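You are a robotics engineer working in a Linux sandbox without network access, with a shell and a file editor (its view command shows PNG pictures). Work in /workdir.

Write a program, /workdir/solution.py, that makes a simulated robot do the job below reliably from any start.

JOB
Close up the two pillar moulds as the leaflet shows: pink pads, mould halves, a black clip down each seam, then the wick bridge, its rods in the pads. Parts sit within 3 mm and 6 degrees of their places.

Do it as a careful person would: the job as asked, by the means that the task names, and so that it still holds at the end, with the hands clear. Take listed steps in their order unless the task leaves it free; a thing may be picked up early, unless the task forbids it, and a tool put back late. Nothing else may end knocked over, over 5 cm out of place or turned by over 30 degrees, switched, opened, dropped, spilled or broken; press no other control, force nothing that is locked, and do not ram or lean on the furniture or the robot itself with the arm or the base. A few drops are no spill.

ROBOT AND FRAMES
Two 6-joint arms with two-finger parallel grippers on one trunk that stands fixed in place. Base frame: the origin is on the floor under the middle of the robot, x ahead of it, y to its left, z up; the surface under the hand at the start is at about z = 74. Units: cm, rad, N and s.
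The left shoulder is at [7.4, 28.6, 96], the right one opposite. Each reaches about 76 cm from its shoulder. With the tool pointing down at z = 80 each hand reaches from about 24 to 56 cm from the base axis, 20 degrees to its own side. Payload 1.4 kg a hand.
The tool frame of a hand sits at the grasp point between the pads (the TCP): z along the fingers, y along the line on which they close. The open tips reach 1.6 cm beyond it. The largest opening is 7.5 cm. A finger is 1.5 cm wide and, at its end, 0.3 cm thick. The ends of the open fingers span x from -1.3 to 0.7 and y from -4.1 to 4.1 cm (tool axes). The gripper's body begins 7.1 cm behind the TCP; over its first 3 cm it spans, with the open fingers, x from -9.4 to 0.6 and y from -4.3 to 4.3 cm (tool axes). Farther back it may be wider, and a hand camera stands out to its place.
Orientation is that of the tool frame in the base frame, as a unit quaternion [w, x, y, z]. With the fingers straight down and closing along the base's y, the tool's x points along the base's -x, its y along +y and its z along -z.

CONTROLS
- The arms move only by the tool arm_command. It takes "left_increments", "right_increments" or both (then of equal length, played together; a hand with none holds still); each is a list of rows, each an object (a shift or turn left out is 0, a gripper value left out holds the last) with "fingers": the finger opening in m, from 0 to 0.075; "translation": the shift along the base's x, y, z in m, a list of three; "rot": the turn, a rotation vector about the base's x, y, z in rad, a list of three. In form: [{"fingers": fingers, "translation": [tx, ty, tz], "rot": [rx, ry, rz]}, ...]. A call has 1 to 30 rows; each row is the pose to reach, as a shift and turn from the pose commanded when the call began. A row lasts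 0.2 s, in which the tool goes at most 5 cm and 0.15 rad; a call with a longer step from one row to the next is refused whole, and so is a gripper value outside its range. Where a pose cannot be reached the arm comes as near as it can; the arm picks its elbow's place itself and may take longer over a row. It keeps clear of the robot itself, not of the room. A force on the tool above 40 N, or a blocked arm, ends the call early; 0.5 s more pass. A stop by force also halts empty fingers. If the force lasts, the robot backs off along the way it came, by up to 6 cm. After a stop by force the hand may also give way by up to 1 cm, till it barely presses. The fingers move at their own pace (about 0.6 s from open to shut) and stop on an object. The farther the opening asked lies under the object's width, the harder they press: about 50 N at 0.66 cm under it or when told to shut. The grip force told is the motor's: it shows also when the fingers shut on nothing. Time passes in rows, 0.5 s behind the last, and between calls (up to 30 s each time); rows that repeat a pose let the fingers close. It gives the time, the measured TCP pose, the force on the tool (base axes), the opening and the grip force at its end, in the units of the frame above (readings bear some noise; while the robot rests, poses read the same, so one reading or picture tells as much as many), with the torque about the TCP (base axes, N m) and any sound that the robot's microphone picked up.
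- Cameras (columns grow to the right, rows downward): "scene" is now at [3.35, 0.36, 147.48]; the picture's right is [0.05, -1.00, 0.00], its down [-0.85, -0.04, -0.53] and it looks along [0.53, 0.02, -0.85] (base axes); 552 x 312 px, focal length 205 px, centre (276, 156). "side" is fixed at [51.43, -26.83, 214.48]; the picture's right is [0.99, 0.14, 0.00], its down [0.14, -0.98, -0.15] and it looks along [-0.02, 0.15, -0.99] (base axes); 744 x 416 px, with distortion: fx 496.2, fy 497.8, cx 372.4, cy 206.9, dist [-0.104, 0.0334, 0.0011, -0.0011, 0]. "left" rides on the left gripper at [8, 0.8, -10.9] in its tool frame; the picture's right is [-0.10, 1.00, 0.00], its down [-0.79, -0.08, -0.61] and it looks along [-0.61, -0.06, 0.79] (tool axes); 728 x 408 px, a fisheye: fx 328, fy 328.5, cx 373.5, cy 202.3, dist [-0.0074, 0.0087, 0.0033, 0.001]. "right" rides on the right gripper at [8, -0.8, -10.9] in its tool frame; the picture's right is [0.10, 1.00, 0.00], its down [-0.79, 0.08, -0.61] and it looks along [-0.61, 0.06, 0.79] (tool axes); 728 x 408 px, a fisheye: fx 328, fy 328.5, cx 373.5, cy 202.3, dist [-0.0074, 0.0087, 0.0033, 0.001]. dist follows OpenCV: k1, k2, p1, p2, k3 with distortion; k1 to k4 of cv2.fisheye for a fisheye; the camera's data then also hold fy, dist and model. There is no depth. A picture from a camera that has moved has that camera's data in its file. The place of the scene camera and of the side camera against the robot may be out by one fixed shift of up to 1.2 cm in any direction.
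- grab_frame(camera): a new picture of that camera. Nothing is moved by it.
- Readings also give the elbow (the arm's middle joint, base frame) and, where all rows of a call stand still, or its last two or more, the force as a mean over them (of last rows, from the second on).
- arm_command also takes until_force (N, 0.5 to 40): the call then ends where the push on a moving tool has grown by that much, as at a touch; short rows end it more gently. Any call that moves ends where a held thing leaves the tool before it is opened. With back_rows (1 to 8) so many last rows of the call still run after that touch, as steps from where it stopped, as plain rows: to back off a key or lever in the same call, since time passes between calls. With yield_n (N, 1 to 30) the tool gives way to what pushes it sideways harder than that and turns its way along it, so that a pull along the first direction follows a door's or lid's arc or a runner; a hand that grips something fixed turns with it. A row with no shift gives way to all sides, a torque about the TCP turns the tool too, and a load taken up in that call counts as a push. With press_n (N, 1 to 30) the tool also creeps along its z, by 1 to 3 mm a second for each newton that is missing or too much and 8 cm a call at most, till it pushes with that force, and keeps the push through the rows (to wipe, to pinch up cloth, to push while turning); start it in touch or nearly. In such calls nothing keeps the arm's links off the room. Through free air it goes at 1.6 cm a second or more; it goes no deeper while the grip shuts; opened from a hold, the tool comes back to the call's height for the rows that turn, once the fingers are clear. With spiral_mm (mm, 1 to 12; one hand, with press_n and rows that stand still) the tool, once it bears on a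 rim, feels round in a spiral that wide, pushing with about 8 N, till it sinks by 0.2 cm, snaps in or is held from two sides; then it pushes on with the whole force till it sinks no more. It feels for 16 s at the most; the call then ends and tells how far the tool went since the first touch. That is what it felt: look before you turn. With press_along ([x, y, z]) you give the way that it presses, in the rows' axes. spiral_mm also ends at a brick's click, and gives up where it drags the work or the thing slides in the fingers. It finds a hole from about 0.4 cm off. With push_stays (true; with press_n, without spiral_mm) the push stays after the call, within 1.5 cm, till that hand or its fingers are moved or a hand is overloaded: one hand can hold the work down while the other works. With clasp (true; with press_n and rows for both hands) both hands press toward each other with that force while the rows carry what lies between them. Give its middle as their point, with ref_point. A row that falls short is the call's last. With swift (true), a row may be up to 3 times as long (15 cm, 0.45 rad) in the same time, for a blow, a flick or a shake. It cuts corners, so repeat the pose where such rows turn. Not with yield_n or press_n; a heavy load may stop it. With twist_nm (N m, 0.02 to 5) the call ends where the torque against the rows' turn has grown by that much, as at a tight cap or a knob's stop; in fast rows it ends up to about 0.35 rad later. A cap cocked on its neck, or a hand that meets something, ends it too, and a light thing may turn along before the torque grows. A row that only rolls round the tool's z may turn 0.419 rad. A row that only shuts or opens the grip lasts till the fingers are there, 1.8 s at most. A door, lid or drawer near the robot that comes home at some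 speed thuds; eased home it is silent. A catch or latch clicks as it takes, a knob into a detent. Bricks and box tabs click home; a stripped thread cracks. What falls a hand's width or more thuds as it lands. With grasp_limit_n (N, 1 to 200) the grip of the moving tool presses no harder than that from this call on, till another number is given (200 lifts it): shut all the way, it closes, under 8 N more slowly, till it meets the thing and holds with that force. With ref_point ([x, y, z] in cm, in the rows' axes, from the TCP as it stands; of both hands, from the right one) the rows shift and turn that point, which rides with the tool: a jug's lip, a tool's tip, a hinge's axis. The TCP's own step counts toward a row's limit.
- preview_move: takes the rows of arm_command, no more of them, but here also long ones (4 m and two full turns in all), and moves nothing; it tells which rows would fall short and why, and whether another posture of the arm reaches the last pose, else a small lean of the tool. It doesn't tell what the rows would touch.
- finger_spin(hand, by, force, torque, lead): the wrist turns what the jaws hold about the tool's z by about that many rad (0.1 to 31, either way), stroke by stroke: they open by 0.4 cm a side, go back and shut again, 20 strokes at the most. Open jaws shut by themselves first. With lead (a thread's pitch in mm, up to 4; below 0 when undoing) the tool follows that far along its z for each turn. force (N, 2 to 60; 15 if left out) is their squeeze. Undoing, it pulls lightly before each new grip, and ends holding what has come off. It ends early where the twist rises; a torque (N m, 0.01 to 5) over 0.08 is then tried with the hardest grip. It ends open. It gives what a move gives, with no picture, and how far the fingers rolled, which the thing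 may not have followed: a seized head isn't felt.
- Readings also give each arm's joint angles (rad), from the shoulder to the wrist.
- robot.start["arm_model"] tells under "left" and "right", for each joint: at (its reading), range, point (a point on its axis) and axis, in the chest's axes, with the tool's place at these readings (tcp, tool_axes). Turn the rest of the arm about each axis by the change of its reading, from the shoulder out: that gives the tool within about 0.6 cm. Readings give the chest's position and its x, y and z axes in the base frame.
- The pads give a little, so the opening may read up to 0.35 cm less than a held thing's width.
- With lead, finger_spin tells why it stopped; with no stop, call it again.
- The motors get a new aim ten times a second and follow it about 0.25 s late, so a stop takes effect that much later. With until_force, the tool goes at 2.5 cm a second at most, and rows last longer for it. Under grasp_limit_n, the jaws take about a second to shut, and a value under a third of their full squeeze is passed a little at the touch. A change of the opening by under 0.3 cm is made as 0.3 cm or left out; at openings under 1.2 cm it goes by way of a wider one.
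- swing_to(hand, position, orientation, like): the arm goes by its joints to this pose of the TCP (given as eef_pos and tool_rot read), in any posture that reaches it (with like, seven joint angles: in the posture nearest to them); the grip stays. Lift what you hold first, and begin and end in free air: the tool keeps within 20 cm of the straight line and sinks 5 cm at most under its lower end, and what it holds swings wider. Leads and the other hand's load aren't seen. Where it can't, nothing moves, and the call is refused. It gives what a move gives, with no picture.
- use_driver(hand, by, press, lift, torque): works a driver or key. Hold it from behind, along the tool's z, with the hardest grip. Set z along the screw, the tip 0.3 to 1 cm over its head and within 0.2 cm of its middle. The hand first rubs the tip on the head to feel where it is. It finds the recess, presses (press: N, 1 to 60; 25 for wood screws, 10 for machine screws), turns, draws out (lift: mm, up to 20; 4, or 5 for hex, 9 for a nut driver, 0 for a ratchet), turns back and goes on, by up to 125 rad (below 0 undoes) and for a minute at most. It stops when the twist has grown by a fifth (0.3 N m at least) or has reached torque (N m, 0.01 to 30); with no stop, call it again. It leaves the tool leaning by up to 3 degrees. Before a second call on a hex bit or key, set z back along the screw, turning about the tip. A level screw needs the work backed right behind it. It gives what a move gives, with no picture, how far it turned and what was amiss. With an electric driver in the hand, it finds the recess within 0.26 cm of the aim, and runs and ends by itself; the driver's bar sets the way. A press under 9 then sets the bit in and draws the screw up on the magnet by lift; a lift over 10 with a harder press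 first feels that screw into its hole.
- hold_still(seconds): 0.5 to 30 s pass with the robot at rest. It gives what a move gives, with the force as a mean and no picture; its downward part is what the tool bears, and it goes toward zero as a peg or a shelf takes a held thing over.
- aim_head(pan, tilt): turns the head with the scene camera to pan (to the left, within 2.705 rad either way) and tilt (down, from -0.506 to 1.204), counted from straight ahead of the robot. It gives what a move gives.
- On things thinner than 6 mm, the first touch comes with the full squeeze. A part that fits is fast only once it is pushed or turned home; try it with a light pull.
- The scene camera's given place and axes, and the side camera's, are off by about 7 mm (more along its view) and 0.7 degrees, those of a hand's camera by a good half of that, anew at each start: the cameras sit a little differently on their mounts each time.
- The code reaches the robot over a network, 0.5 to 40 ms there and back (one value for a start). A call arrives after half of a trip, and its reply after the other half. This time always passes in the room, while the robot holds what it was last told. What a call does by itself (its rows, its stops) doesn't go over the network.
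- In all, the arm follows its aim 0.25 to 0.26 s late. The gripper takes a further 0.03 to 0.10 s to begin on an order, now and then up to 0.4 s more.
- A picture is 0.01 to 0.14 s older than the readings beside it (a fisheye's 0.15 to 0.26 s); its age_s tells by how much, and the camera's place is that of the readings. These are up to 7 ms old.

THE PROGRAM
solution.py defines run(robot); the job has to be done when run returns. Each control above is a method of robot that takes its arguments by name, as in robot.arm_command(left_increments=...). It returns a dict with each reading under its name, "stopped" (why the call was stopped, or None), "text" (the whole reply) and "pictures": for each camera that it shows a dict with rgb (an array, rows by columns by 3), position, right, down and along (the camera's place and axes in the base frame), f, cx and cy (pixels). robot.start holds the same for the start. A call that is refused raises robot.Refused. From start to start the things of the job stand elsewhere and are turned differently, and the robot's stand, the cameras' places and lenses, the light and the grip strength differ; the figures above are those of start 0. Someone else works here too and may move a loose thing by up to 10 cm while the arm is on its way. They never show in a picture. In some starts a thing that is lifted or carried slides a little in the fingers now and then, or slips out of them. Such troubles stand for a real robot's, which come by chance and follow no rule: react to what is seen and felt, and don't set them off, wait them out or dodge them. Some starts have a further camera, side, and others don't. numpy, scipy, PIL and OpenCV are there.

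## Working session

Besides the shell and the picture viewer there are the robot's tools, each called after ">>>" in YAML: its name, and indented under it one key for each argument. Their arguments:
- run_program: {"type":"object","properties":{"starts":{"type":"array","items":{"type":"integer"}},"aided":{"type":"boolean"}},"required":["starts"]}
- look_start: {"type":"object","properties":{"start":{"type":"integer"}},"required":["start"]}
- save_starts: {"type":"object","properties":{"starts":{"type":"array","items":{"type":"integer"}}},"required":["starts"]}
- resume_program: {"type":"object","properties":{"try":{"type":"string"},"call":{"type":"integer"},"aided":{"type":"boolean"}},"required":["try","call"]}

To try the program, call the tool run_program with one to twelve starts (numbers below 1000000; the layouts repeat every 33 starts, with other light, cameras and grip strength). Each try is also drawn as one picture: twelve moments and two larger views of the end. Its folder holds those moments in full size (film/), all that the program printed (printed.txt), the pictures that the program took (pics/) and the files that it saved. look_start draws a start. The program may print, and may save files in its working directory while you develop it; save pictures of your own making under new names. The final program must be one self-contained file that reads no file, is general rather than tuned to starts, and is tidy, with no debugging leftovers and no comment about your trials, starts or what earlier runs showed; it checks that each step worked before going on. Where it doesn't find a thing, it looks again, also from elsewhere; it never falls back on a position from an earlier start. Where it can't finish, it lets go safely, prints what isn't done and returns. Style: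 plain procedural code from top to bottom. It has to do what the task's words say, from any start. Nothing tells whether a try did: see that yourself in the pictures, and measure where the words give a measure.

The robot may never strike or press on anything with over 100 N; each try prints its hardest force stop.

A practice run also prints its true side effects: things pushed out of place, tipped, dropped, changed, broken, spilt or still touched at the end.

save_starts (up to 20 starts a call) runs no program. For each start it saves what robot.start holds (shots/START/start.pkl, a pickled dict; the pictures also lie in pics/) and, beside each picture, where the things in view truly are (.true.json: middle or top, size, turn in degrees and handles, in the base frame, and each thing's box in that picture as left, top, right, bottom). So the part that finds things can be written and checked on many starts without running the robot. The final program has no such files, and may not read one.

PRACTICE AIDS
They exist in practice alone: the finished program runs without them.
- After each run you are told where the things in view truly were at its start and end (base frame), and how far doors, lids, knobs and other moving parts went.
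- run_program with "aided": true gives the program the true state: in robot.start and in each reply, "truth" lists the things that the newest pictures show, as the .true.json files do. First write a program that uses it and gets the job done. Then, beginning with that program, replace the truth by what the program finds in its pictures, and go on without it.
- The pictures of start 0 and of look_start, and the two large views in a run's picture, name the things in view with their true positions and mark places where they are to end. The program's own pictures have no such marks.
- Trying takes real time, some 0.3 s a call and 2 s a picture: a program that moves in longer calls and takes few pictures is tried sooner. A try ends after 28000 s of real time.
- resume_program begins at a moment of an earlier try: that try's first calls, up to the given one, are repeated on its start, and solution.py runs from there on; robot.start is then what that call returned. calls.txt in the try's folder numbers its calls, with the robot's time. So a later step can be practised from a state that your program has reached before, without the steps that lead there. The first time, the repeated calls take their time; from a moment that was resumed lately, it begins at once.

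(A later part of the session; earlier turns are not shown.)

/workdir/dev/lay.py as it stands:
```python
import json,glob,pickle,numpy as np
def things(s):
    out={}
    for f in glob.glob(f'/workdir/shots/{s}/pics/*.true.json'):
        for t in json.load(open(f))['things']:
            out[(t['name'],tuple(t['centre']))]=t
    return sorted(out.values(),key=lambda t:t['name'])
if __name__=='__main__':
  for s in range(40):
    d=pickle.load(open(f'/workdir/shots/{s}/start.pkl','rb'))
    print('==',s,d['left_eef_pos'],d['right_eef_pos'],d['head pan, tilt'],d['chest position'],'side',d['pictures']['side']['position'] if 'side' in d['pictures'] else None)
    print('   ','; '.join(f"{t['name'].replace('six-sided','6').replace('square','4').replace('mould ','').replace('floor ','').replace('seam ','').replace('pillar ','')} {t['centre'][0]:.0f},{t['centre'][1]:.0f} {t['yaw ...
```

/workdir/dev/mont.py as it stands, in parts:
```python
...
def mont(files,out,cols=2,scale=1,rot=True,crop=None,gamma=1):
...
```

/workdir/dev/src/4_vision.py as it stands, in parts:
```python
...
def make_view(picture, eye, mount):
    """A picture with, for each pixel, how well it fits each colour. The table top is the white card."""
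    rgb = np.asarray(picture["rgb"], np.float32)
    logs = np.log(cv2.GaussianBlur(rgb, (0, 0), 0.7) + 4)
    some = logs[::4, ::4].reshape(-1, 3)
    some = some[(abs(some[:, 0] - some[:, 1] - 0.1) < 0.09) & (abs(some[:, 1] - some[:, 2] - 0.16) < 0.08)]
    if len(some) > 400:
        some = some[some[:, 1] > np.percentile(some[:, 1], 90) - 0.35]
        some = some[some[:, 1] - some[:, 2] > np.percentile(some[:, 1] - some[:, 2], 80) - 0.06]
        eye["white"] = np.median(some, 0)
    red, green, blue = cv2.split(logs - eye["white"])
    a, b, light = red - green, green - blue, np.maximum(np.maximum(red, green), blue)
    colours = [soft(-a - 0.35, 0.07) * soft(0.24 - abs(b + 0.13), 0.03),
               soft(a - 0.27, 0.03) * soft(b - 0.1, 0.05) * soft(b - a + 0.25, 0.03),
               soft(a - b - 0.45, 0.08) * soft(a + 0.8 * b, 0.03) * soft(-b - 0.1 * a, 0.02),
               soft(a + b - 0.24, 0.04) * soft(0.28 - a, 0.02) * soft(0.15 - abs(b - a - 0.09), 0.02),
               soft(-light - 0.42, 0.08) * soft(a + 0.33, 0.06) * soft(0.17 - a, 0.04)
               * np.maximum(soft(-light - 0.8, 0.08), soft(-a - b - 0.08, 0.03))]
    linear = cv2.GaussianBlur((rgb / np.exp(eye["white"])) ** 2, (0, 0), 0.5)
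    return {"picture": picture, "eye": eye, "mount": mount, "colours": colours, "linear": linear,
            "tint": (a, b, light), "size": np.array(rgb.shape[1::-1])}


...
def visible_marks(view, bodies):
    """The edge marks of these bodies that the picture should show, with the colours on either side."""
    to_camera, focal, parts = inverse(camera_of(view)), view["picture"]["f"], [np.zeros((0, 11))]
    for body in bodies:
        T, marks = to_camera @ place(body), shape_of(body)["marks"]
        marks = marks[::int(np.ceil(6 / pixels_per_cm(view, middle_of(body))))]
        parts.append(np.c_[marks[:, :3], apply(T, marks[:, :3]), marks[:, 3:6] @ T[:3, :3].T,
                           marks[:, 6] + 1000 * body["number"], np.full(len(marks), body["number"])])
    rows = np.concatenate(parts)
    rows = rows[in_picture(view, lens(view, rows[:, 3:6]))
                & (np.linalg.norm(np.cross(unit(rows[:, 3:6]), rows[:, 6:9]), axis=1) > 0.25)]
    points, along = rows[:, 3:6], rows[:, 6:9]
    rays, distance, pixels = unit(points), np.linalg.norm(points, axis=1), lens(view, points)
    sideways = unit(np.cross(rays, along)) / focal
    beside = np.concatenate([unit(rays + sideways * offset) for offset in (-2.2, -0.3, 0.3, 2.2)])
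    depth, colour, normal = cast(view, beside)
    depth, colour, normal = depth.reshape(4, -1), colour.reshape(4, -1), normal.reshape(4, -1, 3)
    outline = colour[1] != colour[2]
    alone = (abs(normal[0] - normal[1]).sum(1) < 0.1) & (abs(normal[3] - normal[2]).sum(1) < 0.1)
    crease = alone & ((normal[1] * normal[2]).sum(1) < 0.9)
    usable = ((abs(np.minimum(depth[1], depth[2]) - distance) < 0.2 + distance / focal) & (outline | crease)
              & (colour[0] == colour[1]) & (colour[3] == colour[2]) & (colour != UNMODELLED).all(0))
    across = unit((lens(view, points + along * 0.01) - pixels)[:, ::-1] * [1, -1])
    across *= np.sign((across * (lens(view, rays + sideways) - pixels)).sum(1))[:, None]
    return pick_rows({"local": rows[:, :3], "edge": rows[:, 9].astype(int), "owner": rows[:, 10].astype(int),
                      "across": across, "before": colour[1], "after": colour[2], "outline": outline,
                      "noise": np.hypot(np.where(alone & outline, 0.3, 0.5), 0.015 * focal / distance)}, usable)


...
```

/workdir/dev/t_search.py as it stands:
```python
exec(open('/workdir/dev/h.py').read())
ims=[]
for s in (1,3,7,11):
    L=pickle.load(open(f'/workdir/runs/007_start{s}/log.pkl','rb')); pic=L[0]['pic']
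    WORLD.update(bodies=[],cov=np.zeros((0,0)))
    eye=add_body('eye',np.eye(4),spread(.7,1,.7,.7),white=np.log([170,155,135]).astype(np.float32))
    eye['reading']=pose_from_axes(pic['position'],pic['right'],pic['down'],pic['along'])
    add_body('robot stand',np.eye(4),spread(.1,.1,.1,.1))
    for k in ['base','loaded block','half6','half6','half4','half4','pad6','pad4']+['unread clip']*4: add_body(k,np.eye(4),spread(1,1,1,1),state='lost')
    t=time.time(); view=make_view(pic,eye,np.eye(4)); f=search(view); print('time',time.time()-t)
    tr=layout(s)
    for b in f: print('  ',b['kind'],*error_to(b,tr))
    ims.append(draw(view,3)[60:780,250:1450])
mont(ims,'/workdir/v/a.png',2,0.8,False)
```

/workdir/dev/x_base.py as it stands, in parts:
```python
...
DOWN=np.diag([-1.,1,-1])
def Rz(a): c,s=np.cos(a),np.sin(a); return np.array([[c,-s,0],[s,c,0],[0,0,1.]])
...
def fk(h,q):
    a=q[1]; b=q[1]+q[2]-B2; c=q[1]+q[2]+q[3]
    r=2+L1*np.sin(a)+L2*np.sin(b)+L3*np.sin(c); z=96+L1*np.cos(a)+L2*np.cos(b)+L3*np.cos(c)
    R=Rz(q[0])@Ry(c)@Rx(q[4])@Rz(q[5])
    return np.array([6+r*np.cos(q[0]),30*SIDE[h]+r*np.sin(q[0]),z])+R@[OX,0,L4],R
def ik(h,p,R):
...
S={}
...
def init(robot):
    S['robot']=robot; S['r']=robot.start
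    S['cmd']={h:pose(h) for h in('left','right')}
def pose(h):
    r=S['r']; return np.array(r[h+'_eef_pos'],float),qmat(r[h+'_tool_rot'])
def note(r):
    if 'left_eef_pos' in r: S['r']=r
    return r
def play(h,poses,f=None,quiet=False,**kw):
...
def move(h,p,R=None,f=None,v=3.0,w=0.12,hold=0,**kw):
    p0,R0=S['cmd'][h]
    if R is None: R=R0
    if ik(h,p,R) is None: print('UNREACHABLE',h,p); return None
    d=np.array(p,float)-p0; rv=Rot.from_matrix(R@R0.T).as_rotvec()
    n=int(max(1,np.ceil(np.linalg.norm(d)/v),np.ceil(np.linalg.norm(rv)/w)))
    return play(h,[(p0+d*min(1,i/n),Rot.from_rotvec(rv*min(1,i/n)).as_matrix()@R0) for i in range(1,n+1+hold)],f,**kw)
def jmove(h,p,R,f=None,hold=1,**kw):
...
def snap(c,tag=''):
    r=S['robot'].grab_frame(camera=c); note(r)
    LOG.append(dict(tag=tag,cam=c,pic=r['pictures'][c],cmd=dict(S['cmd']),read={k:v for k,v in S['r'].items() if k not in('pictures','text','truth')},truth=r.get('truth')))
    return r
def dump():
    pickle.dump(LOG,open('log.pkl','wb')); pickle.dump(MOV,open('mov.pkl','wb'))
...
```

```bash
cd /workdir/dev && cat > t.py <<'E'
import pickle,numpy as np,cv2
np.set_printoptions(suppress=True,linewidth=200,precision=2)
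D=pickle.load(open('col.pkl','rb'))
for sc in (True,False):
  for key in sorted({(d[2],d[3]) for d in D}):
    M=np.array([np.median(d[5],0) for d in D if (d[2],d[3])==key and (d[1]=='scene')==sc and d[4]>0.5])
    if len(M)>2: print('scene' if sc else 'hand',key[0],key[1],len(M),*[np.percentile(M[:,i],[1,10,50,90,99]) for i in range(3)])
cols=[(180,180,0),(0,128,255),(180,80,255),(60,160,200),(255,255,255)]
ims=[]
for sc in (True,False):
  row=[]
  for ax in (1,2):
    im=np.zeros((500,700,3),np.uint8)
    for v in np.arange(-2,2,.2):
        cv2.line(im,(int(350+v*250),0),(int(350+v*250),500),(90,)*3 if abs(v)<.01 else (35,)*3); y=int((300 if ax==1 else 80)-v*250); cv2.line(im,(0,y),(700,y),(90,)*3 if abs(v)<.01 else (35,)*3)
    for d in D:
        if (d[1]=='scene')==sc and d[4]>0.7:
            P=d[5][np.random.permutation(len(d[5]))[:40]]
            x=np.clip(350+P[:,0]*250,0,699).astype(int); y=np.clip((300 if ax==1 else 80)-P[:,ax]*250,0,499).astype(int)
            im[y,x]=cols[d[3]] if d[2]!='clip' else (0,255,0)
    row.append(im)
  ims.append(np.hstack(row))
cv2.imwrite('../v/a.png',np.vstack(ims))
E
python t.py
```

```text
scene base 0 3 [-0.5  -0.49 -0.46 -0.26 -0.21] [-0.15 -0.15 -0.12 -0.12 -0.12] [-0.74 -0.68 -0.43 -0.37 -0.36]
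scene base 4 38 [-0.08 -0.08 -0.07 -0.06 -0.02] [-0.15 -0.15 -0.14 -0.13 -0.07] [-0.87 -0.73 -0.63 -0.59 -0.54]
scene block 3 31 [0.15 0.19 0.19 0.2  0.2 ] [0.12 0.23 0.24 0.25 0.26] [-0.62 -0.32 -0.18 -0.1  -0.1 ]
scene bridge 3 21 [-0.    0.17  0.18  0.19  0.19] [-0.05  0.21  0.23  0.24  0.25] [-0.24 -0.19 -0.09 -0.02  0.4 ]
scene clip 4 137 [-0.05 -0.02  0.01  0.05  0.09] [-0.15 -0.08 -0.03  0.02  0.08] [-1.54 -1.42 -1.27 -1.14 -0.95]
scene half4 1 65 [0.26 0.41 0.45 0.48 0.5 ] [0.2  0.44 0.56 0.63 0.74] [-0.77 -0.3  -0.2  -0.09 -0.04]
scene half6 0 40 [-0.71 -0.68 -0.59 -0.33 -0.14] [-0.16 -0.14 -0.12 -0.09 -0.04] [-0.98 -0.78 -0.54 -0.43 -0.3 ]
scene pad4 2 33 [0.53 0.54 0.57 0.59 0.63] [-0.33 -0.32 -0.3  -0.29 -0.24] [-0.26 -0.12 -0.03  0.03  0.06]
scene pad6 2 32 [0.48 0.55 0.57 0.58 0.64] [-0.33 -0.32 -0.31 -0.29 -0.24] [-0.43 -0.25 -0.07  0.04  0.06]
hand base 0 4 [-0.72 -0.72 -0.7  -0.7  -0.7 ] [-0.14 -0.14 -0.13 -0.12 -0.12] [-0.61 -0.56 -0.43 -0.42 -0.42]
hand base 4 78 [-0.1  -0.09 -0.08 -0.07 -0.06] [-0.16 -0.15 -0.14 -0.13 -0.13] [-0.74 -0.69 -0.6  -0.54 -0.49]
hand block 3 70 [0.18 0.19 0.2  0.21 0.22] [0.22 0.24 0.25 0.28 0.3 ] [-0.55 -0.48 -0.25 -0.14 -0.1 ]
hand bridge 3 47 [0.18 0.19 0.21 0.22 0.24] [0.23 0.24 0.26 0.3  0.31] [-0.38 -0.32 -0.2  -0.07 -0.02]
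hand clip 4 193 [-0.06 -0.04 -0.02  0.01  0.04] [-0.14 -0.12 -0.07 -0.04 -0.01] [-1.63 -1.47 -1.32 -1.1  -0.8 ]
hand half4 1 123 [0.28 0.42 0.47 0.5  0.56] [0.21 0.47 0.64 0.71 0.9 ] [-0.75 -0.39 -0.25 -0.12 -0.03]
hand half6 0 131 [-0.82 -0.78 -0.71 -0.56 -0.13] [-0.18 -0.15 -0.12 -0.08 -0.06] [-0.98 -0.78 -0.55 -0.37 -0.23]
hand pad4 2 63 [0.54 0.59 0.61 0.62 0.63] [-0.36 -0.34 -0.32 -0.3  -0.29] [-0.34 -0.26 -0.09  0.06  0.11]
hand pad6 2 65 [0.56 0.59 0.61 0.62 0.63] [-0.35 -0.34 -0.32 -0.3  -0.29] [-0.42 -0.32 -0.08  0.01  0.09]
```

View /workdir/v/a.png

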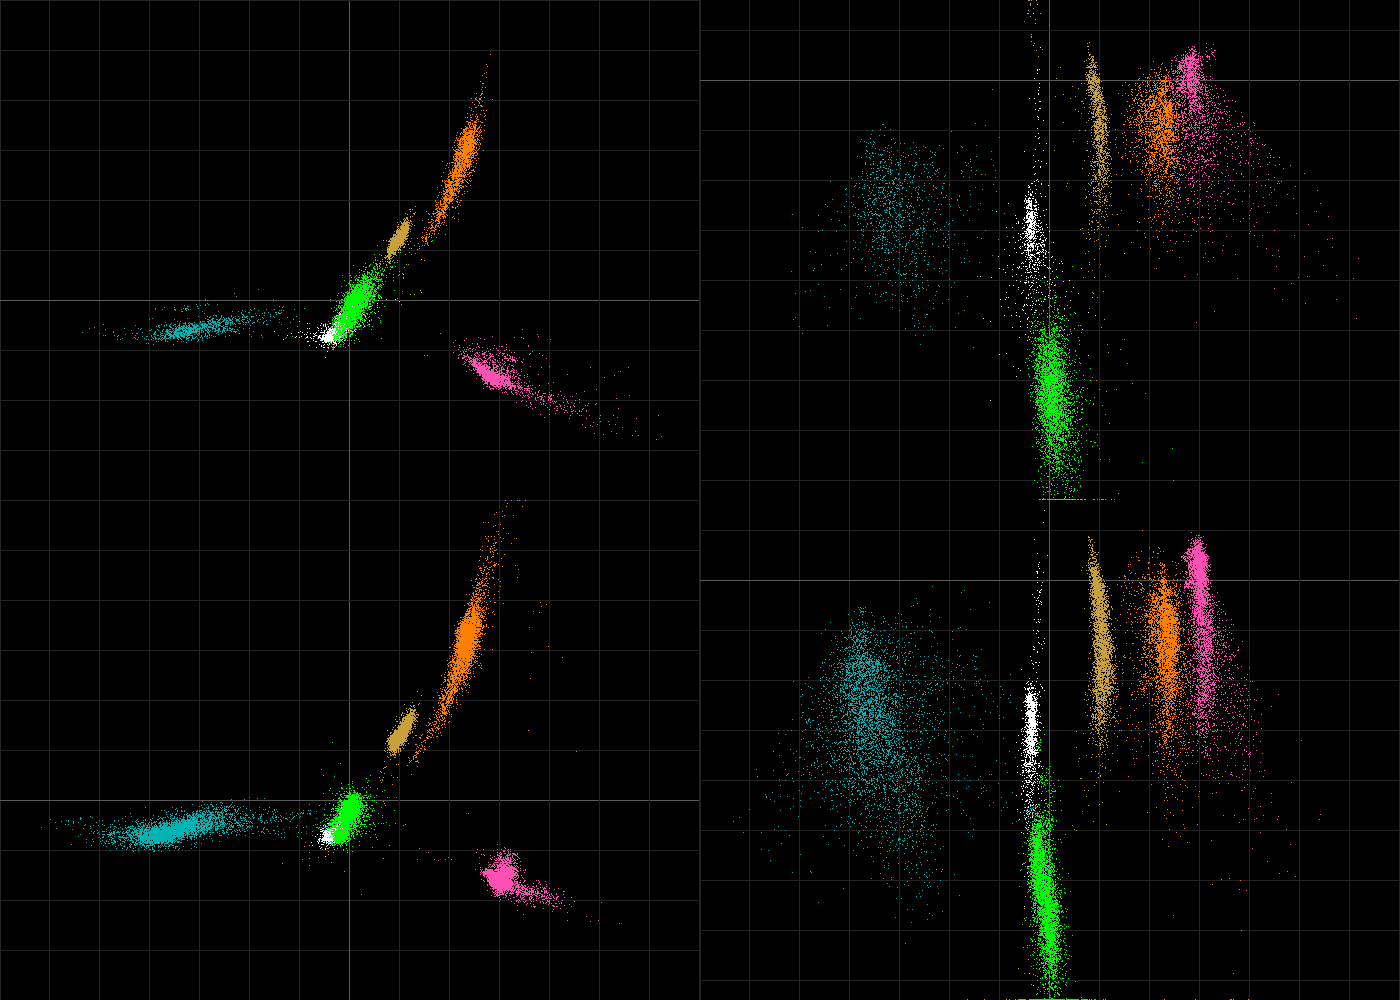

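```bash
cd /workdir/dev && sed -i 's/soft(-a - 0.35, 0.07) \* soft(0.24/soft(-a - 0.2, 0.03) * soft(0.24/; s/soft(a + 0.33, 0.06)/soft(a + 0.2, 0.03)/' src/4_vision.py && cat >> h.py <<'E'
def classmap(view):
    cols=np.array([(180,180,0),(0,128,255),(180,80,255),(60,160,200),(255,255,255)],float)
    im=np.clip(np.stack(view['colours'],-1)@cols,0,255).astype(np.uint8)
    return im[::-1,::-1].copy() if view['picture'].get('model')=='fisheye' else im
E
cat > t.py <<'E'
exec(open('/workdir/dev/h.py').read())
ims=[]
for s in (1,3,7,11):
    pic=pickle.load(open(f'/workdir/runs/007_start{s}/log.pkl','rb'))[0]['pic']
    eye={'white':np.log([170,155,135]).astype(np.float32)}
    ims.append(classmap(make_view(pic,eye,np.eye(4)))); print(np.exp(eye['white']))
mont(ims,'/workdir/v/a.png',2,1.6,False)
E
python t.py
```

```text
[157.57 145.46 125.29]
[169.02 152.71 130.53]
[150.78 136.48 118.89]
[167.63 145.9  122.32]
```

View /workdir/v/a.png

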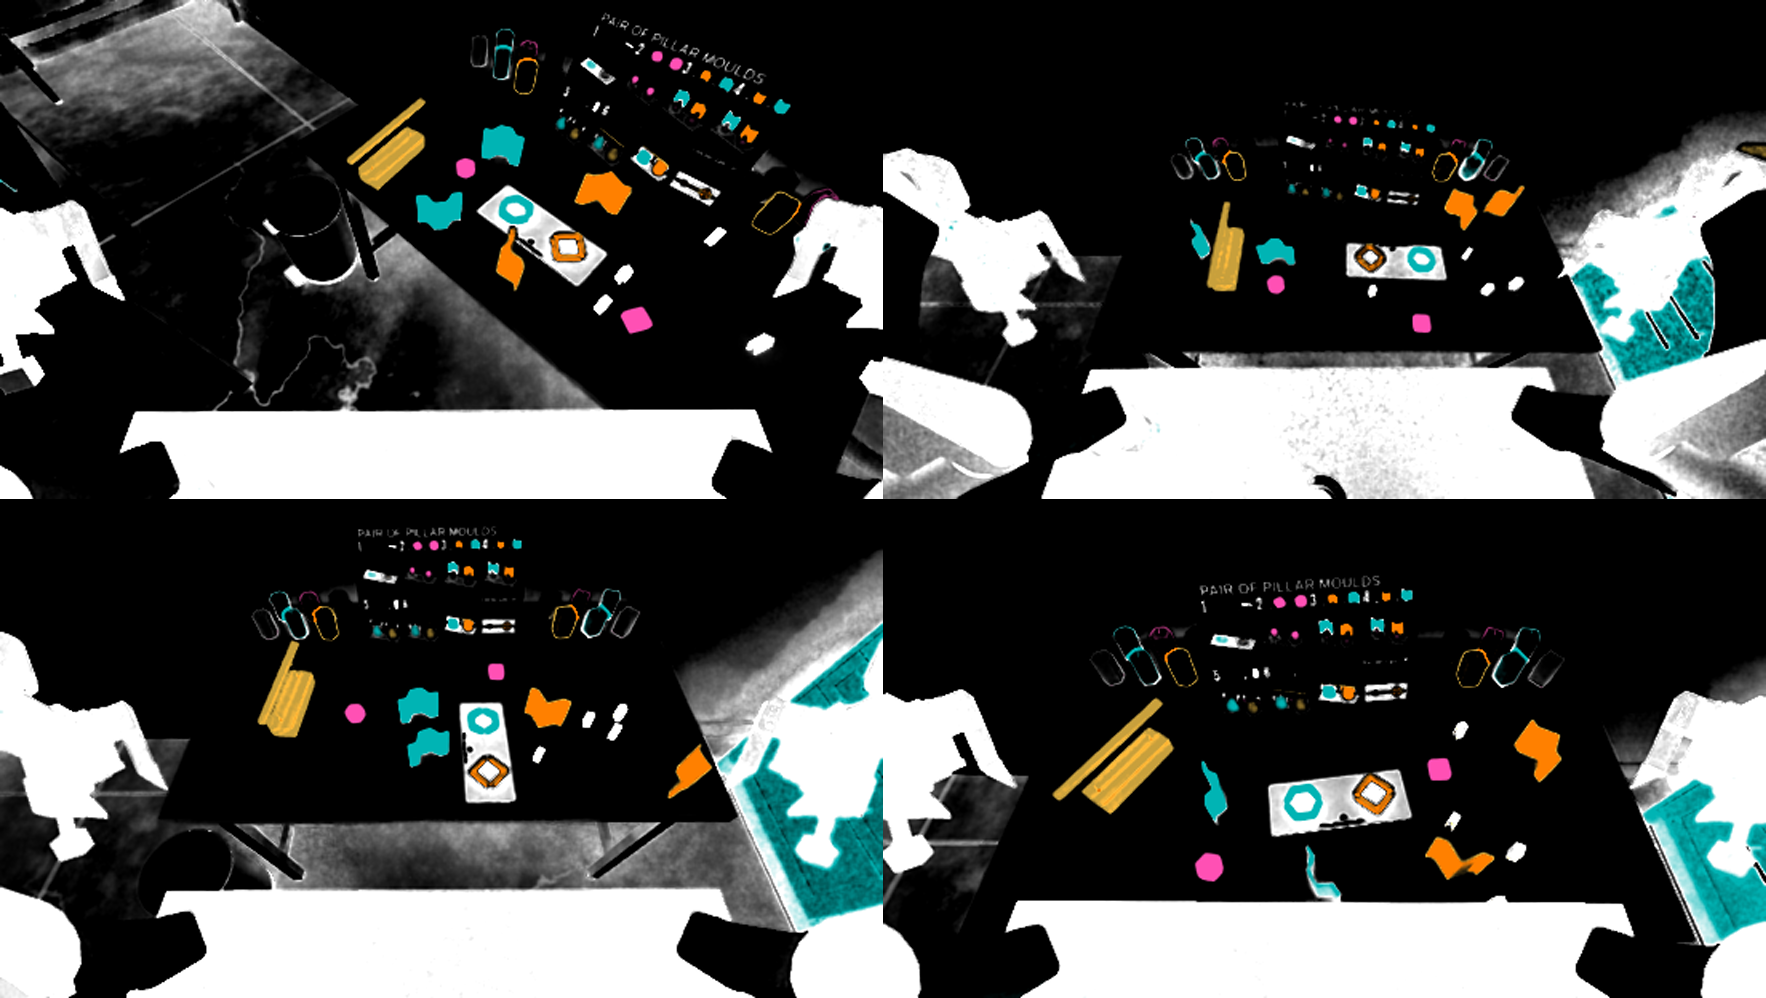

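```bash
cd /workdir/dev && sed -i 's/soft(-light - 0.42, 0.08)/soft(-light - 0.38, 0.05)/; s/np.ceil(6 \/ pixels_per_cm/np.ceil(4.5 \/ pixels_per_cm/' src/4_vision.py && sed -i "s/    for b in f: print('  ',b\['kind'\],\*error_to(b,tr))/    print([(b['kind'],round(float(np.linalg.norm(error_to(b,tr)[0])),1),round(error_to(b,tr)[1])) for b in f])/" t_search.py && export OMP_NUM_THREADS=1 && python t_search.py | awk '/^search/{printf "%s%s ", $2,($3 ~ /^[a-z]/ ? " "$4 : " "$3); next}{print}'
```

```text
base 0.76 loaded 0.94 half6 1.06 half6 1.03 half4 1.02 half4 0.87 pad4 0.99 pad6 0.99 unread 0.92 unread 0.92 unread 0.91 unread 0.89 time 5.141022205352783
[('base', 1.1, 1), ('loaded block', 0.9, -1), ('half6', 1.3, 1), ('half6', 0.6, -1), ('half4', 1.4, 0), ('half4', 0.6, 0), ('pad4', 1.2, -1), ('pad6', 1.1, -2), ('unread clip', 1.2, 6), ('unread clip', 1.1, 2), ('unread clip', 1.7, -1), ('unread clip', 1.8, 1)]
base 0.71 loaded 1.08 half6 1.05 half6 0.82 half4 0.97 half4 0.9 pad4 1.0 pad6 0.99 unread 0.86 unread 0.79 unread 0.6 unread 0.43 time 2.1858901977539062
[('base', 1.6, 0), ('loaded block', 1.3, 1), ('half6', 1.2, -2), ('half6', 1.2, 1), ('half4', 1.8, -1), ('half4', 1.9, 2), ('pad4', 1.6, 0), ('pad6', 1.4, 2), ('unread clip', 1.8, 2), ('unread clip', 2.0, 33), ('unread clip', 1.3, -30)]
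base 0.82 loaded 1.04 half6 1.06 half6 1.05 half4 1.07 half4 0.95 pad6 0.98 pad4 0.94 unread 0.87 unread 0.87 unread 0.86 unread 0.82 time 2.6591179370880127
[('base', 1.0, 0), ('loaded block', 0.7, 1), ('half6', 0.8, 0), ('half6', 0.9, 1), ('half4', 1.1, 0), ('half4', 1.2, 0), ('pad6', 0.8, -3), ('pad4', 1.1, -5), ('unread clip', 1.2, -19), ('unread clip', 0.9, 3), ('unread clip', 1.2, -1), ('unread clip', 1.1, -10)]
base 0.88 loaded 1.02 half6 0.92 half6 0.35 half4 1.06 half4 0.93 pad4 1.0 pad6 0.94 unread 0.95 unread 0.88 unread 0.38 time 2.3778746128082275
[('base', 1.2, 0), ('loaded block', 1.7, 0), ('half6', 1.3, 0), ('half4', 1.0, 0), ('half4', 1.0, 0), ('pad4', 1.2, -1), ('pad6', 1.4, 3), ('unread clip', 1.2, -7), ('unread clip', 0.9, -6)]
```

```bash
cd /workdir && cat dev/x_base.py > solution.py && cat >> solution.py <<'E'
def run(robot):
    init(robot); h='left'; np.set_printoptions(suppress=True,linewidth=200,precision=1)
    b=[t for t in robot.start['truth'] if 'base' in t['name']][0]
    jmove(h,np.array([b['centre'][0],b['centre'][1]+2,93.]),Rz(-.6)@DOWN,quiet=True)
    p=np.array([b['centre'][0],b['centre'][1]+2,86.]); move(h,p,quiet=True)
    q0=ik(h,*S['cmd'][h]); rng=np.random.default_rng(0)
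    def rep(tag,q):
        qr=ik(h,*pose(h)); print(tag,(q-qr)*1000,S['r'][h+'_wrist_force']); snap(h,tag)
    for sg in (1,-1):
      for name,prof in (('slow',[1,1,.6,.3,.1,0,0]),('fast',[1,1,0,0])):
        for k in range(3):
            q=q0+rng.normal(size=6)*[.004,.004,.004,.01,.01,.01]
            play(h,[fk(h,q-sg*np.array([.025,.025,.025,.05,.05,.05])*f) for f in prof],quiet=True); rep(name+str(sg),q)
    for k in range(10):
        q=q+np.array([.002,.002,.002,.004,.004,.004]); play(h,[fk(h,q)],quiet=True); rep('creep',q)
    r=move(h,p-[0,0,16],v=0.6,until_force=6); print('cmd-z at stop?',pose(h)[0]); 
    for k in range(2):
        r=note(robot.arm_command(left_increments=[{}]*3)); print(pose(h)[0],r['left_wrist_force'])
    for k in range(6):
        r=note(robot.arm_command(left_increments=[{'translation':[0,0,.005]}]*2)); print(pose(h)[0],r['left_wrist_force'])
    dump()
E
```

```text
(no output)
```

>>> run_program:
  starts: [0,2,9]
  aided: true

```text
start 0: the program ran to its end; ended at 40 s after 55 calls; force stops 0; side effects: none; picture: runs/008_start0/film.png
truly, at the start (base frame, cm): pillar mould base middle [34.8, -3.9, 75.2], turned -94.0 degrees; six-sided floor pad middle [50.8, -1.4, 75.2], turned -18.0 degrees; six-sided mould half middle [51.0, 13.5, 78.5], turned -123.0 degrees; six-sided mould half middle [70.0, 23.0, 78.5], turned -162.0 degrees; square floor pad middle [48.0, -43.8, 75.2], turned -21.0 degrees; square mould half middle [50.9, -11.7, 78.5], turned -39.0 degrees; square mould half middle [51.3, -21.0, 78.5], turned 156.0 degrees; seam clip middle [35.2, -27.4, 76.2], turned 19.0 degrees; seam clip middle [37.1, -31.6, 76.2], turned 72.0 degrees; seam clip middle [53.5, -27.4, 76.2],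 turned 117.0 degrees; seam clip middle [62.4, -33.7, 76.2], turned 99.0 degrees; wick bridge middle [47.2, 30.7, 79.7], turned -20.0 degrees; rod block middle [47.1, 30.6, 76.0], turned -20.0 degrees
truly, at the end (base frame, cm): pillar mould base middle [34.8, -3.9, 75.2], turned -94.0 degrees; six-sided floor pad middle [50.8, -1.4, 75.2], turned -18.0 degrees; six-sided mould half middle [51.0, 13.5, 78.5], turned -123.0 degrees; six-sided mould half middle [70.0, 23.0, 78.5], turned -162.0 degrees; square floor pad middle [48.0, -43.8, 75.2], turned -21.0 degrees; square mould half middle [50.9, -11.7, 78.5], turned -39.0 degrees; square mould half middle [51.3, -21.0, 78.5], turned 156.0 degrees; seam clip middle [35.2, -27.4, 76.2], turned 19.0 degrees; seam clip middle [37.1, -31.6, 76.2], turned 72.0 degrees; seam clip middle [53.5, -27.4, 76.2], turned 117.0 degrees; seam clip middle [62.4, -33.7, 76.2], turned 99.0 degrees; wick bridge middle [47.2, 30.7, 79.7], turned -20.0 degrees; rod block middle [47.1, 30.6, 76.0], turned -20.0 degrees
slow1 [ 3.6  3.5  6.4 -0.4  7.5  8.1] [-0.3, 0.7, 0.4]
slow1 [ 5.9  6.4 -2.5  2.6  6.4  6.2] [-2.8, 2.8, -1.1]
slow1 [ 4.8  1.8  5.4 -5.7  5.3  1.5] [-0.3, 0.7, -0.1]
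fast1 [5.8 6.4 8.6 1.6 6.7 9.1] [-0.4, -1.1, 0.6]
fast1 [2.3 3.  0.8 1.  2.5 4.1] [-2.1, 2.1, -0.8]
fast1 [2.8 7.7 3.4 3.5 3.6 7.3] [0.3, -2.0, 0.7]
slow-1 [ -2.4 -10.9   3.2 -10.1  -2.4  -6.5] [-1.2, 0.2, -0.4]
slow-1 [-1.7 -7.4 -5.7 -3.1 -4.   0.5] [-1.4, 1.0, -1.4]
slow-1 [-2.6 -8.7 -5.4 -2.8 -4.1 -6.3] [0.7, 0.2, -0.7]
fast-1 [-4.7 -9.4  0.2 -6.8 -6.  -5.3] [0.0, -0.3, -1.4]
fast-1 [ -4.1 -14.3   2.5  -8.3  -6.5  -1.8] [0.1, 0.4, -0.8]
fast-1 [ -1.7 -11.6  -4.8  -5.6  -6.1  -6.1] [0.2, 1.2, -1.3]
creep [ -0.4 -10.8  10.5  -6.6  -2.7  -3.4] [-1.2, 2.1, -1.4]
creep [ 0.9 -3.7  0.5  3.5  3.1  2.3] [2.0, -2.2, -0.2]
creep [ 2.5 -2.4  3.8  3.3  5.2  6. ] [0.9, -1.7, -0.1]
creep [ 1.7  0.3 -5.   8.5  4.4  2.7] [2.0, -2.8, 0.4]
creep [ 1.5 -1.  -1.6  1.2  3.5  4.3] [-7.0, 7.5, -1.3]
creep [ 4.1 -0.7  6.1 -3.4  7.5  2.5] [0.6, -1.3, -0.1]
creep [3.1 2.3 2.3 3.  3.4 3.4] [-0.6, -0.8, 0.3]
creep [ 3.8  0.2  5.6 -4.6  4.4  5.9] [2.9, -3.3, 0.1]
creep [ 3.7  3.8 -5.9  4.1  9.4  3.3] [-5.1, 5.1, -0.5]
creep [ 1.5 -2.2  9.1 -8.6  5.4  2.7] [-2.9, 2.4, -0.6]
t=32.4 left to [34.8 -1.9 70. ] err [-0.4  1.2 12.6] [ 0.4 -0.2 -0.1] F [3.4, -4.1, 0.2] w 7.51 0.0 stopped in row 5 (left hand): the force on the tool changed by as much as was asked; the commanded pose now lies on the row's line, as far along as the tool got  ["stopped in row 5 (left hand): the force on the tool changed by as much as was asked; the commanded pose now lies on the row's line, as far along as the tool got"]
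cmd-z at stop? [34.4 -0.7 82.6]
[34.4 -0.6 82.6] [2.0, -2.4, -0.2]
[34.4 -0.6 82.6] [1.7, -1.8, -0.1]
[34.3 -0.5 83. ] [-0.8, 0.3, -1.4]
[34.3 -0.6 83.4] [-0.2, -0.5, -0.5]
[34.4 -0.6 83.9] [0.4, 0.7, 0.0]
[34.4 -0.6 84.4] [-0.5, -1.4, -0.3]
[34.3 -0.5 84.9] [-0.7, 0.0, -0.8]
[34.3 -0.5 85.4] [0.3, -0.4, -1.5]

start 2: the program ran to its end; ended at 40 s after 54 calls; force stops 0; side effects: none; picture: runs/008_start2/film.png
truly, at the start (base frame, cm): pillar mould base middle [40.4, -0.3, 75.2], turned 22.0 degrees; six-sided floor pad middle [34.2, 18.9, 75.2], turned 99.0 degrees; six-sided mould half middle [49.3, 18.8, 78.5], turned -23.0 degrees; six-sided mould half middle [59.8, 22.3, 78.5], turned -60.0 degrees; square floor pad middle [41.1, -29.1, 75.2], turned -9.0 degrees; square mould half middle [52.1, -16.5, 78.5], turned 5.0 degrees; square mould half middle [40.6, -16.6, 78.5], turned 168.0 degrees; seam clip middle [34.5, -23.3, 76.2], turned 40.0 degrees; seam clip middle [53.3, -28.1, 76.2], turned 85.0 degrees; seam clip middle [48.8, -23.3, 76.2], turned 178.0 degrees; seam clip middle [27.8, -23.4, 76.2], turned -34.0 degrees; wick bridge middle [43.1, 36.3, 79.7], turned 0.0 degrees; rod block middle [43.1, 36.1, 76.0], turned 0.0 degrees
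truly, at the end (base frame, cm): pillar mould base middle [40.4, -0.3, 75.2], turned 22.0 degrees; six-sided floor pad middle [34.2, 18.9, 75.2], turned 99.0 degrees; six-sided mould half middle [49.3, 18.8, 78.5], turned -23.0 degrees; six-sided mould half middle [59.8, 22.3, 78.5], turned -60.0 degrees; square floor pad middle [41.1, -29.1, 75.2], turned -9.0 degrees; square mould half middle [52.1, -16.5, 78.5], turned 5.0 degrees; square mould half middle [40.6, -16.6, 78.5], turned 168.0 degrees; seam clip middle [34.5, -23.3, 76.2], turned 40.0 degrees; seam clip middle [53.3, -28.1, 76.2], turned 85.0 degrees; seam clip middle [48.8, -23.3, 76.2], turned 178.0 degrees; seam clip middle [27.8, -23.4, 76.2], turned -34.0 degrees; wick bridge middle [43.1, 36.3, 79.7], turned 0.0 degrees; rod block middle [43.1, 36.1, 76.0], turned 0.0 degrees; leaflet middle [75.8, 3.0, 87.3], turned -86.0 degrees
UNREACHABLE left [40.4  1.7 93. ]
slow1 [-2.1  9.7 -8.7  6.7  5.4  3. ] [-1.2, 0.7, -0.2]
slow1 [ 1.3  4.4  9.1 -2.9  7.4  8.5] [0.9, 0.1, 0.7]
slow1 [ 5.5  3.6  8.7 -4.9  7.3  5.6] [-2.2, 1.1, 0.0]
fast1 [ 8.  -3.4 18.4 -2.2  9.8  5.9] [1.1, -0.7, 1.0]
fast1 [  2.7  10.2 -10.6   7.5   6.7   1.2] [-8.0, 4.5, -1.8]
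fast1 [ 2.  10.5  1.5  3.1  0.4  1.7] [-0.1, -0.9, 0.9]
slow-1 [-1.  -5.4 -4.1  1.2 -4.   0.7] [8.1, -5.7, 0.8]
slow-1 [-3.6 -5.5 -2.8 -3.1 -6.2 -7.6] [-3.0, 2.5, 0.1]
slow-1 [ -0.9 -16.4  12.7 -12.3  -2.6  -3.6] [-0.8, 1.0, -1.3]
fast-1 [ -3.3 -11.5  -0.9  -6.   -2.9  -8.8] [-6.3, 4.7, -1.4]
fast-1 [ -5.6 -18.   17.3 -14.5  -3.3  -2.5] [-1.1, 2.2, -0.8]
fast-1 [ -3.8 -21.7   7.6 -10.1  -6.4  -1.3] [-0.3, 0.2, -0.9]
creep [ -2.5 -13.4   7.2   1.3  -4.3   2. ] [4.1, -1.5, 0.1]
creep [-1.  -7.5  2.9  3.8  1.8  3.5] [6.8, -5.5, 0.2]
creep [-0.6 -4.   0.2 -1.8 -0.6  1.7] [-8.6, 5.9, -0.8]
creep [ 1.9 -0.2  2.5 -1.   5.   6.3] [-0.9, 1.3, -0.1]
creep [1.6 1.1 3.4 0.4 1.2 1.8] [-1.6, 0.7, -0.1]
creep [ 2.7 -0.9  3.1 -4.9  6.6  6.8] [-9.1, 5.4, -0.5]
creep [ 3.7  1.9 -6.4  5.4 10.1  7.7] [3.0, -1.3, -0.5]
creep [ 4.  -0.9  7.2 -2.9  8.   5.8] [-2.2, 1.7, 0.6]
creep [3.2 1.8 5.4 2.5 3.8 6.8] [6.9, -4.4, 0.7]
creep [ 2.5  1.4 -2.1  1.4  4.1  1.6] [-4.3, 2.3, -0.3]
t=32.2 left to [40.4  1.7 70. ] err [-0.4  1.  10.9] [ 0.3 -0.2  0. ] F [2.1, -0.9, -0.2] w 7.5 0.0 stopped in row 8 (left hand): the force on the tool changed by as much as was asked; the commanded pose now lies on the row's line, as far along as the tool got  ["stopped in row 8 (left hand): the force on the tool changed by as much as was asked; the commanded pose now lies on the row's line, as far along as the tool got"]
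cmd-z at stop? [40.   2.7 80.9]
[40.   2.7 80.9] [0.9, -0.6, -0.3]
[40.   2.7 80.9] [0.9, -0.5, -0.3]
[39.9  2.8 81.3] [2.2, -2.1, -1.2]
[39.8  2.9 81.7] [-0.1, 0.1, -0.5]
[39.8  2.8 82.2] [1.1, 0.3, -0.6]
[39.8  2.9 82.7] [-0.1, -0.7, -1.0]
[39.8  2.8 83.2] [-2.1, 1.7, -2.0]
[39.8  2.8 83.7] [0.3, -0.4, -0.4]

start 9: the program ran to its end; ended at 44 s after 55 calls; force stops 0; side effects: none; picture: runs/008_start9/film.png
truly, at the start (base frame, cm): pillar mould base middle [37.7, 5.9, 75.2], turned -83.0 degrees; six-sided floor pad middle [52.4, 39.3, 75.2], turned 32.0 degrees; six-sided mould half middle [34.7, 54.6, 78.5], turned -55.0 degrees; six-sided mould half middle [36.3, 27.0, 78.5], turned -24.0 degrees; square floor pad middle [24.8, -12.8, 75.2], turned -98.0 degrees; square mould half middle [52.4, 18.6, 78.5], turned -147.0 degrees; square mould half middle [25.3, -30.2, 78.5], turned 99.0 degrees; seam clip middle [34.2, -42.0, 76.2], turned -2.0 degrees; seam clip middle [49.8, -5.3, 76.2], turned -52.0 degrees; seam clip middle [45.7, -31.8, 76.2], turned -69.0 degrees; seam clip middle [38.6, -14.5, 76.2], turned -129.0 degrees; wick bridge middle [29.7, 40.2, 79.7], turned 12.0 degrees; rod block middle [29.7, 40.1, 76.0], turned 12.0 degrees
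truly, at the end (base frame, cm): pillar mould base middle [37.7, 5.9, 75.2], turned -83.0 degrees; six-sided floor pad middle [52.4, 39.3, 75.2], turned 32.0 degrees; six-sided mould half middle [34.7, 54.6, 78.5], turned -55.0 degrees; six-sided mould half middle [36.3, 27.0, 78.5], turned -24.0 degrees; square floor pad middle [24.8, -12.8, 75.2], turned -98.0 degrees; square mould half middle [52.4, 18.6, 78.5], turned -147.0 degrees; square mould half middle [25.3, -30.2, 78.5], turned 99.0 degrees; seam clip middle [34.2, -42.0, 76.2], turned -2.0 degrees; seam clip middle [49.8, -5.3, 76.2], turned -52.0 degrees; seam clip middle [45.7, -31.8, 76.2], turned -69.0 degrees; seam clip middle [38.6, -14.5, 76.2], turned -129.0 degrees; wick bridge middle [29.7, 40.2, 79.7], turned 12.0 degrees; rod block middle [29.7, 40.1, 76.0], turned 12.0 degrees; leaflet middle [74.4, 11.4, 87.3], turned -88.0 degrees
slow1 [ 0.3  2.9 -6.9  7.2  1.   2.3] [-1.5, 0.9, -0.3]
slow1 [1.9 7.5 4.3 0.1 5.4 2.2] [0.8, -1.0, 0.9]
slow1 [ -0.4  14.1 -13.9   6.9   3.3   2.6] [-1.2, 1.2, -0.4]
fast1 [ 3.  13.1 -1.5  6.   6.   1.8] [-1.4, 1.1, 0.6]
fast1 [ 4.8 10.5 -7.   8.2  7.2  6.5] [0.3, -0.9, 0.1]
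fast1 [10.6  5.3  3.8  6.3  5.9 13.2] [0.4, 0.0, 0.7]
slow-1 [-0.5 -1.3 -4.4  0.8 -0.7 -0.2] [1.4, 0.0, 0.1]
slow-1 [ -2.  -10.8   2.3  -8.6  -1.3  -5.5] [-0.6, 0.9, -1.1]
slow-1 [ -1.4 -11.3   3.4  -9.   -3.6  -3.2] [-4.5, 4.3, -1.5]
fast-1 [ -6.4 -11.6   4.1 -10.6  -2.   -4.4] [1.0, -0.2, -0.8]
fast-1 [-1.7 -5.5  0.1 -1.8 -2.3  0.8] [5.3, -4.2, -1.1]
fast-1 [-4.  -9.2 -3.2 -5.2 -8.9 -0.2] [-3.7, 3.8, -1.6]
creep [-0.9 -6.1  3.4 -3.1 -3.7 -1.4] [-0.7, 0.2, 0.9]
creep [ 0.4 -0.3 -1.2  5.6  0.9  1.9] [4.4, -1.5, 0.2]
creep [-1.2  1.1  0.4  7.3  1.8  2.2] [2.4, -2.0, 0.0]
creep [-0.   4.1 -0.7  7.7  4.1  5.4] [3.4, -2.9, 0.5]
creep [ 2.4 -0.9  5.  -1.5  7.3  7.2] [-2.4, 1.5, 0.0]
creep [4.5 1.4 0.8 5.1 8.3 4.9] [2.1, -1.6, -0.6]
creep [1.  2.7 0.8 5.1 6.4 3.9] [-1.8, 0.0, 1.1]
creep [-0.8  5.4  2.   7.5  1.7  5.2] [3.7, -3.2, 0.4]
creep [2.6 5.3 2.1 5.3 5.  2.2] [0.6, 0.0, 0.5]
creep [ 4.6  6.8 -1.4  7.6  6.8  6. ] [4.5, -2.8, 0.8]
t=36.4 left to [37.7  7.9 70. ] err [-0.3  0.8  8. ] [ 0.3 -0.4  0.2] F [-1.5, 0.3, 0.0] w 7.5 0.0 stopped in row 14 (left hand): the force on the tool changed by as much as was asked; the commanded pose now lies on the row's line, as far along as the tool got  ["stopped in row 14 (left hand): the force on the tool changed by as much as was asked; the commanded pose now lies on the row's line, as far along as the tool got"]
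cmd-z at stop? [37.4  8.7 78. ]
[37.4  8.7 78. ] [-0.6, -0.1, 0.1]
[37.4  8.7 78. ] [-0.3, 1.1, 0.1]
[37.2  8.8 78.1] [-0.4, -0.5, -0.1]
[37.2  8.8 78.4] [0.2, -0.7, -0.5]
[37.2  8.8 79. ] [-1.1, 0.2, 0.4]
[37.1  8.8 79.5] [-0.3, 0.3, -1.0]
[37.1  8.7 80. ] [-0.1, 0.3, -0.2]
[37.1  8.7 80.5] [-0.8, -0.2, -0.9]
```

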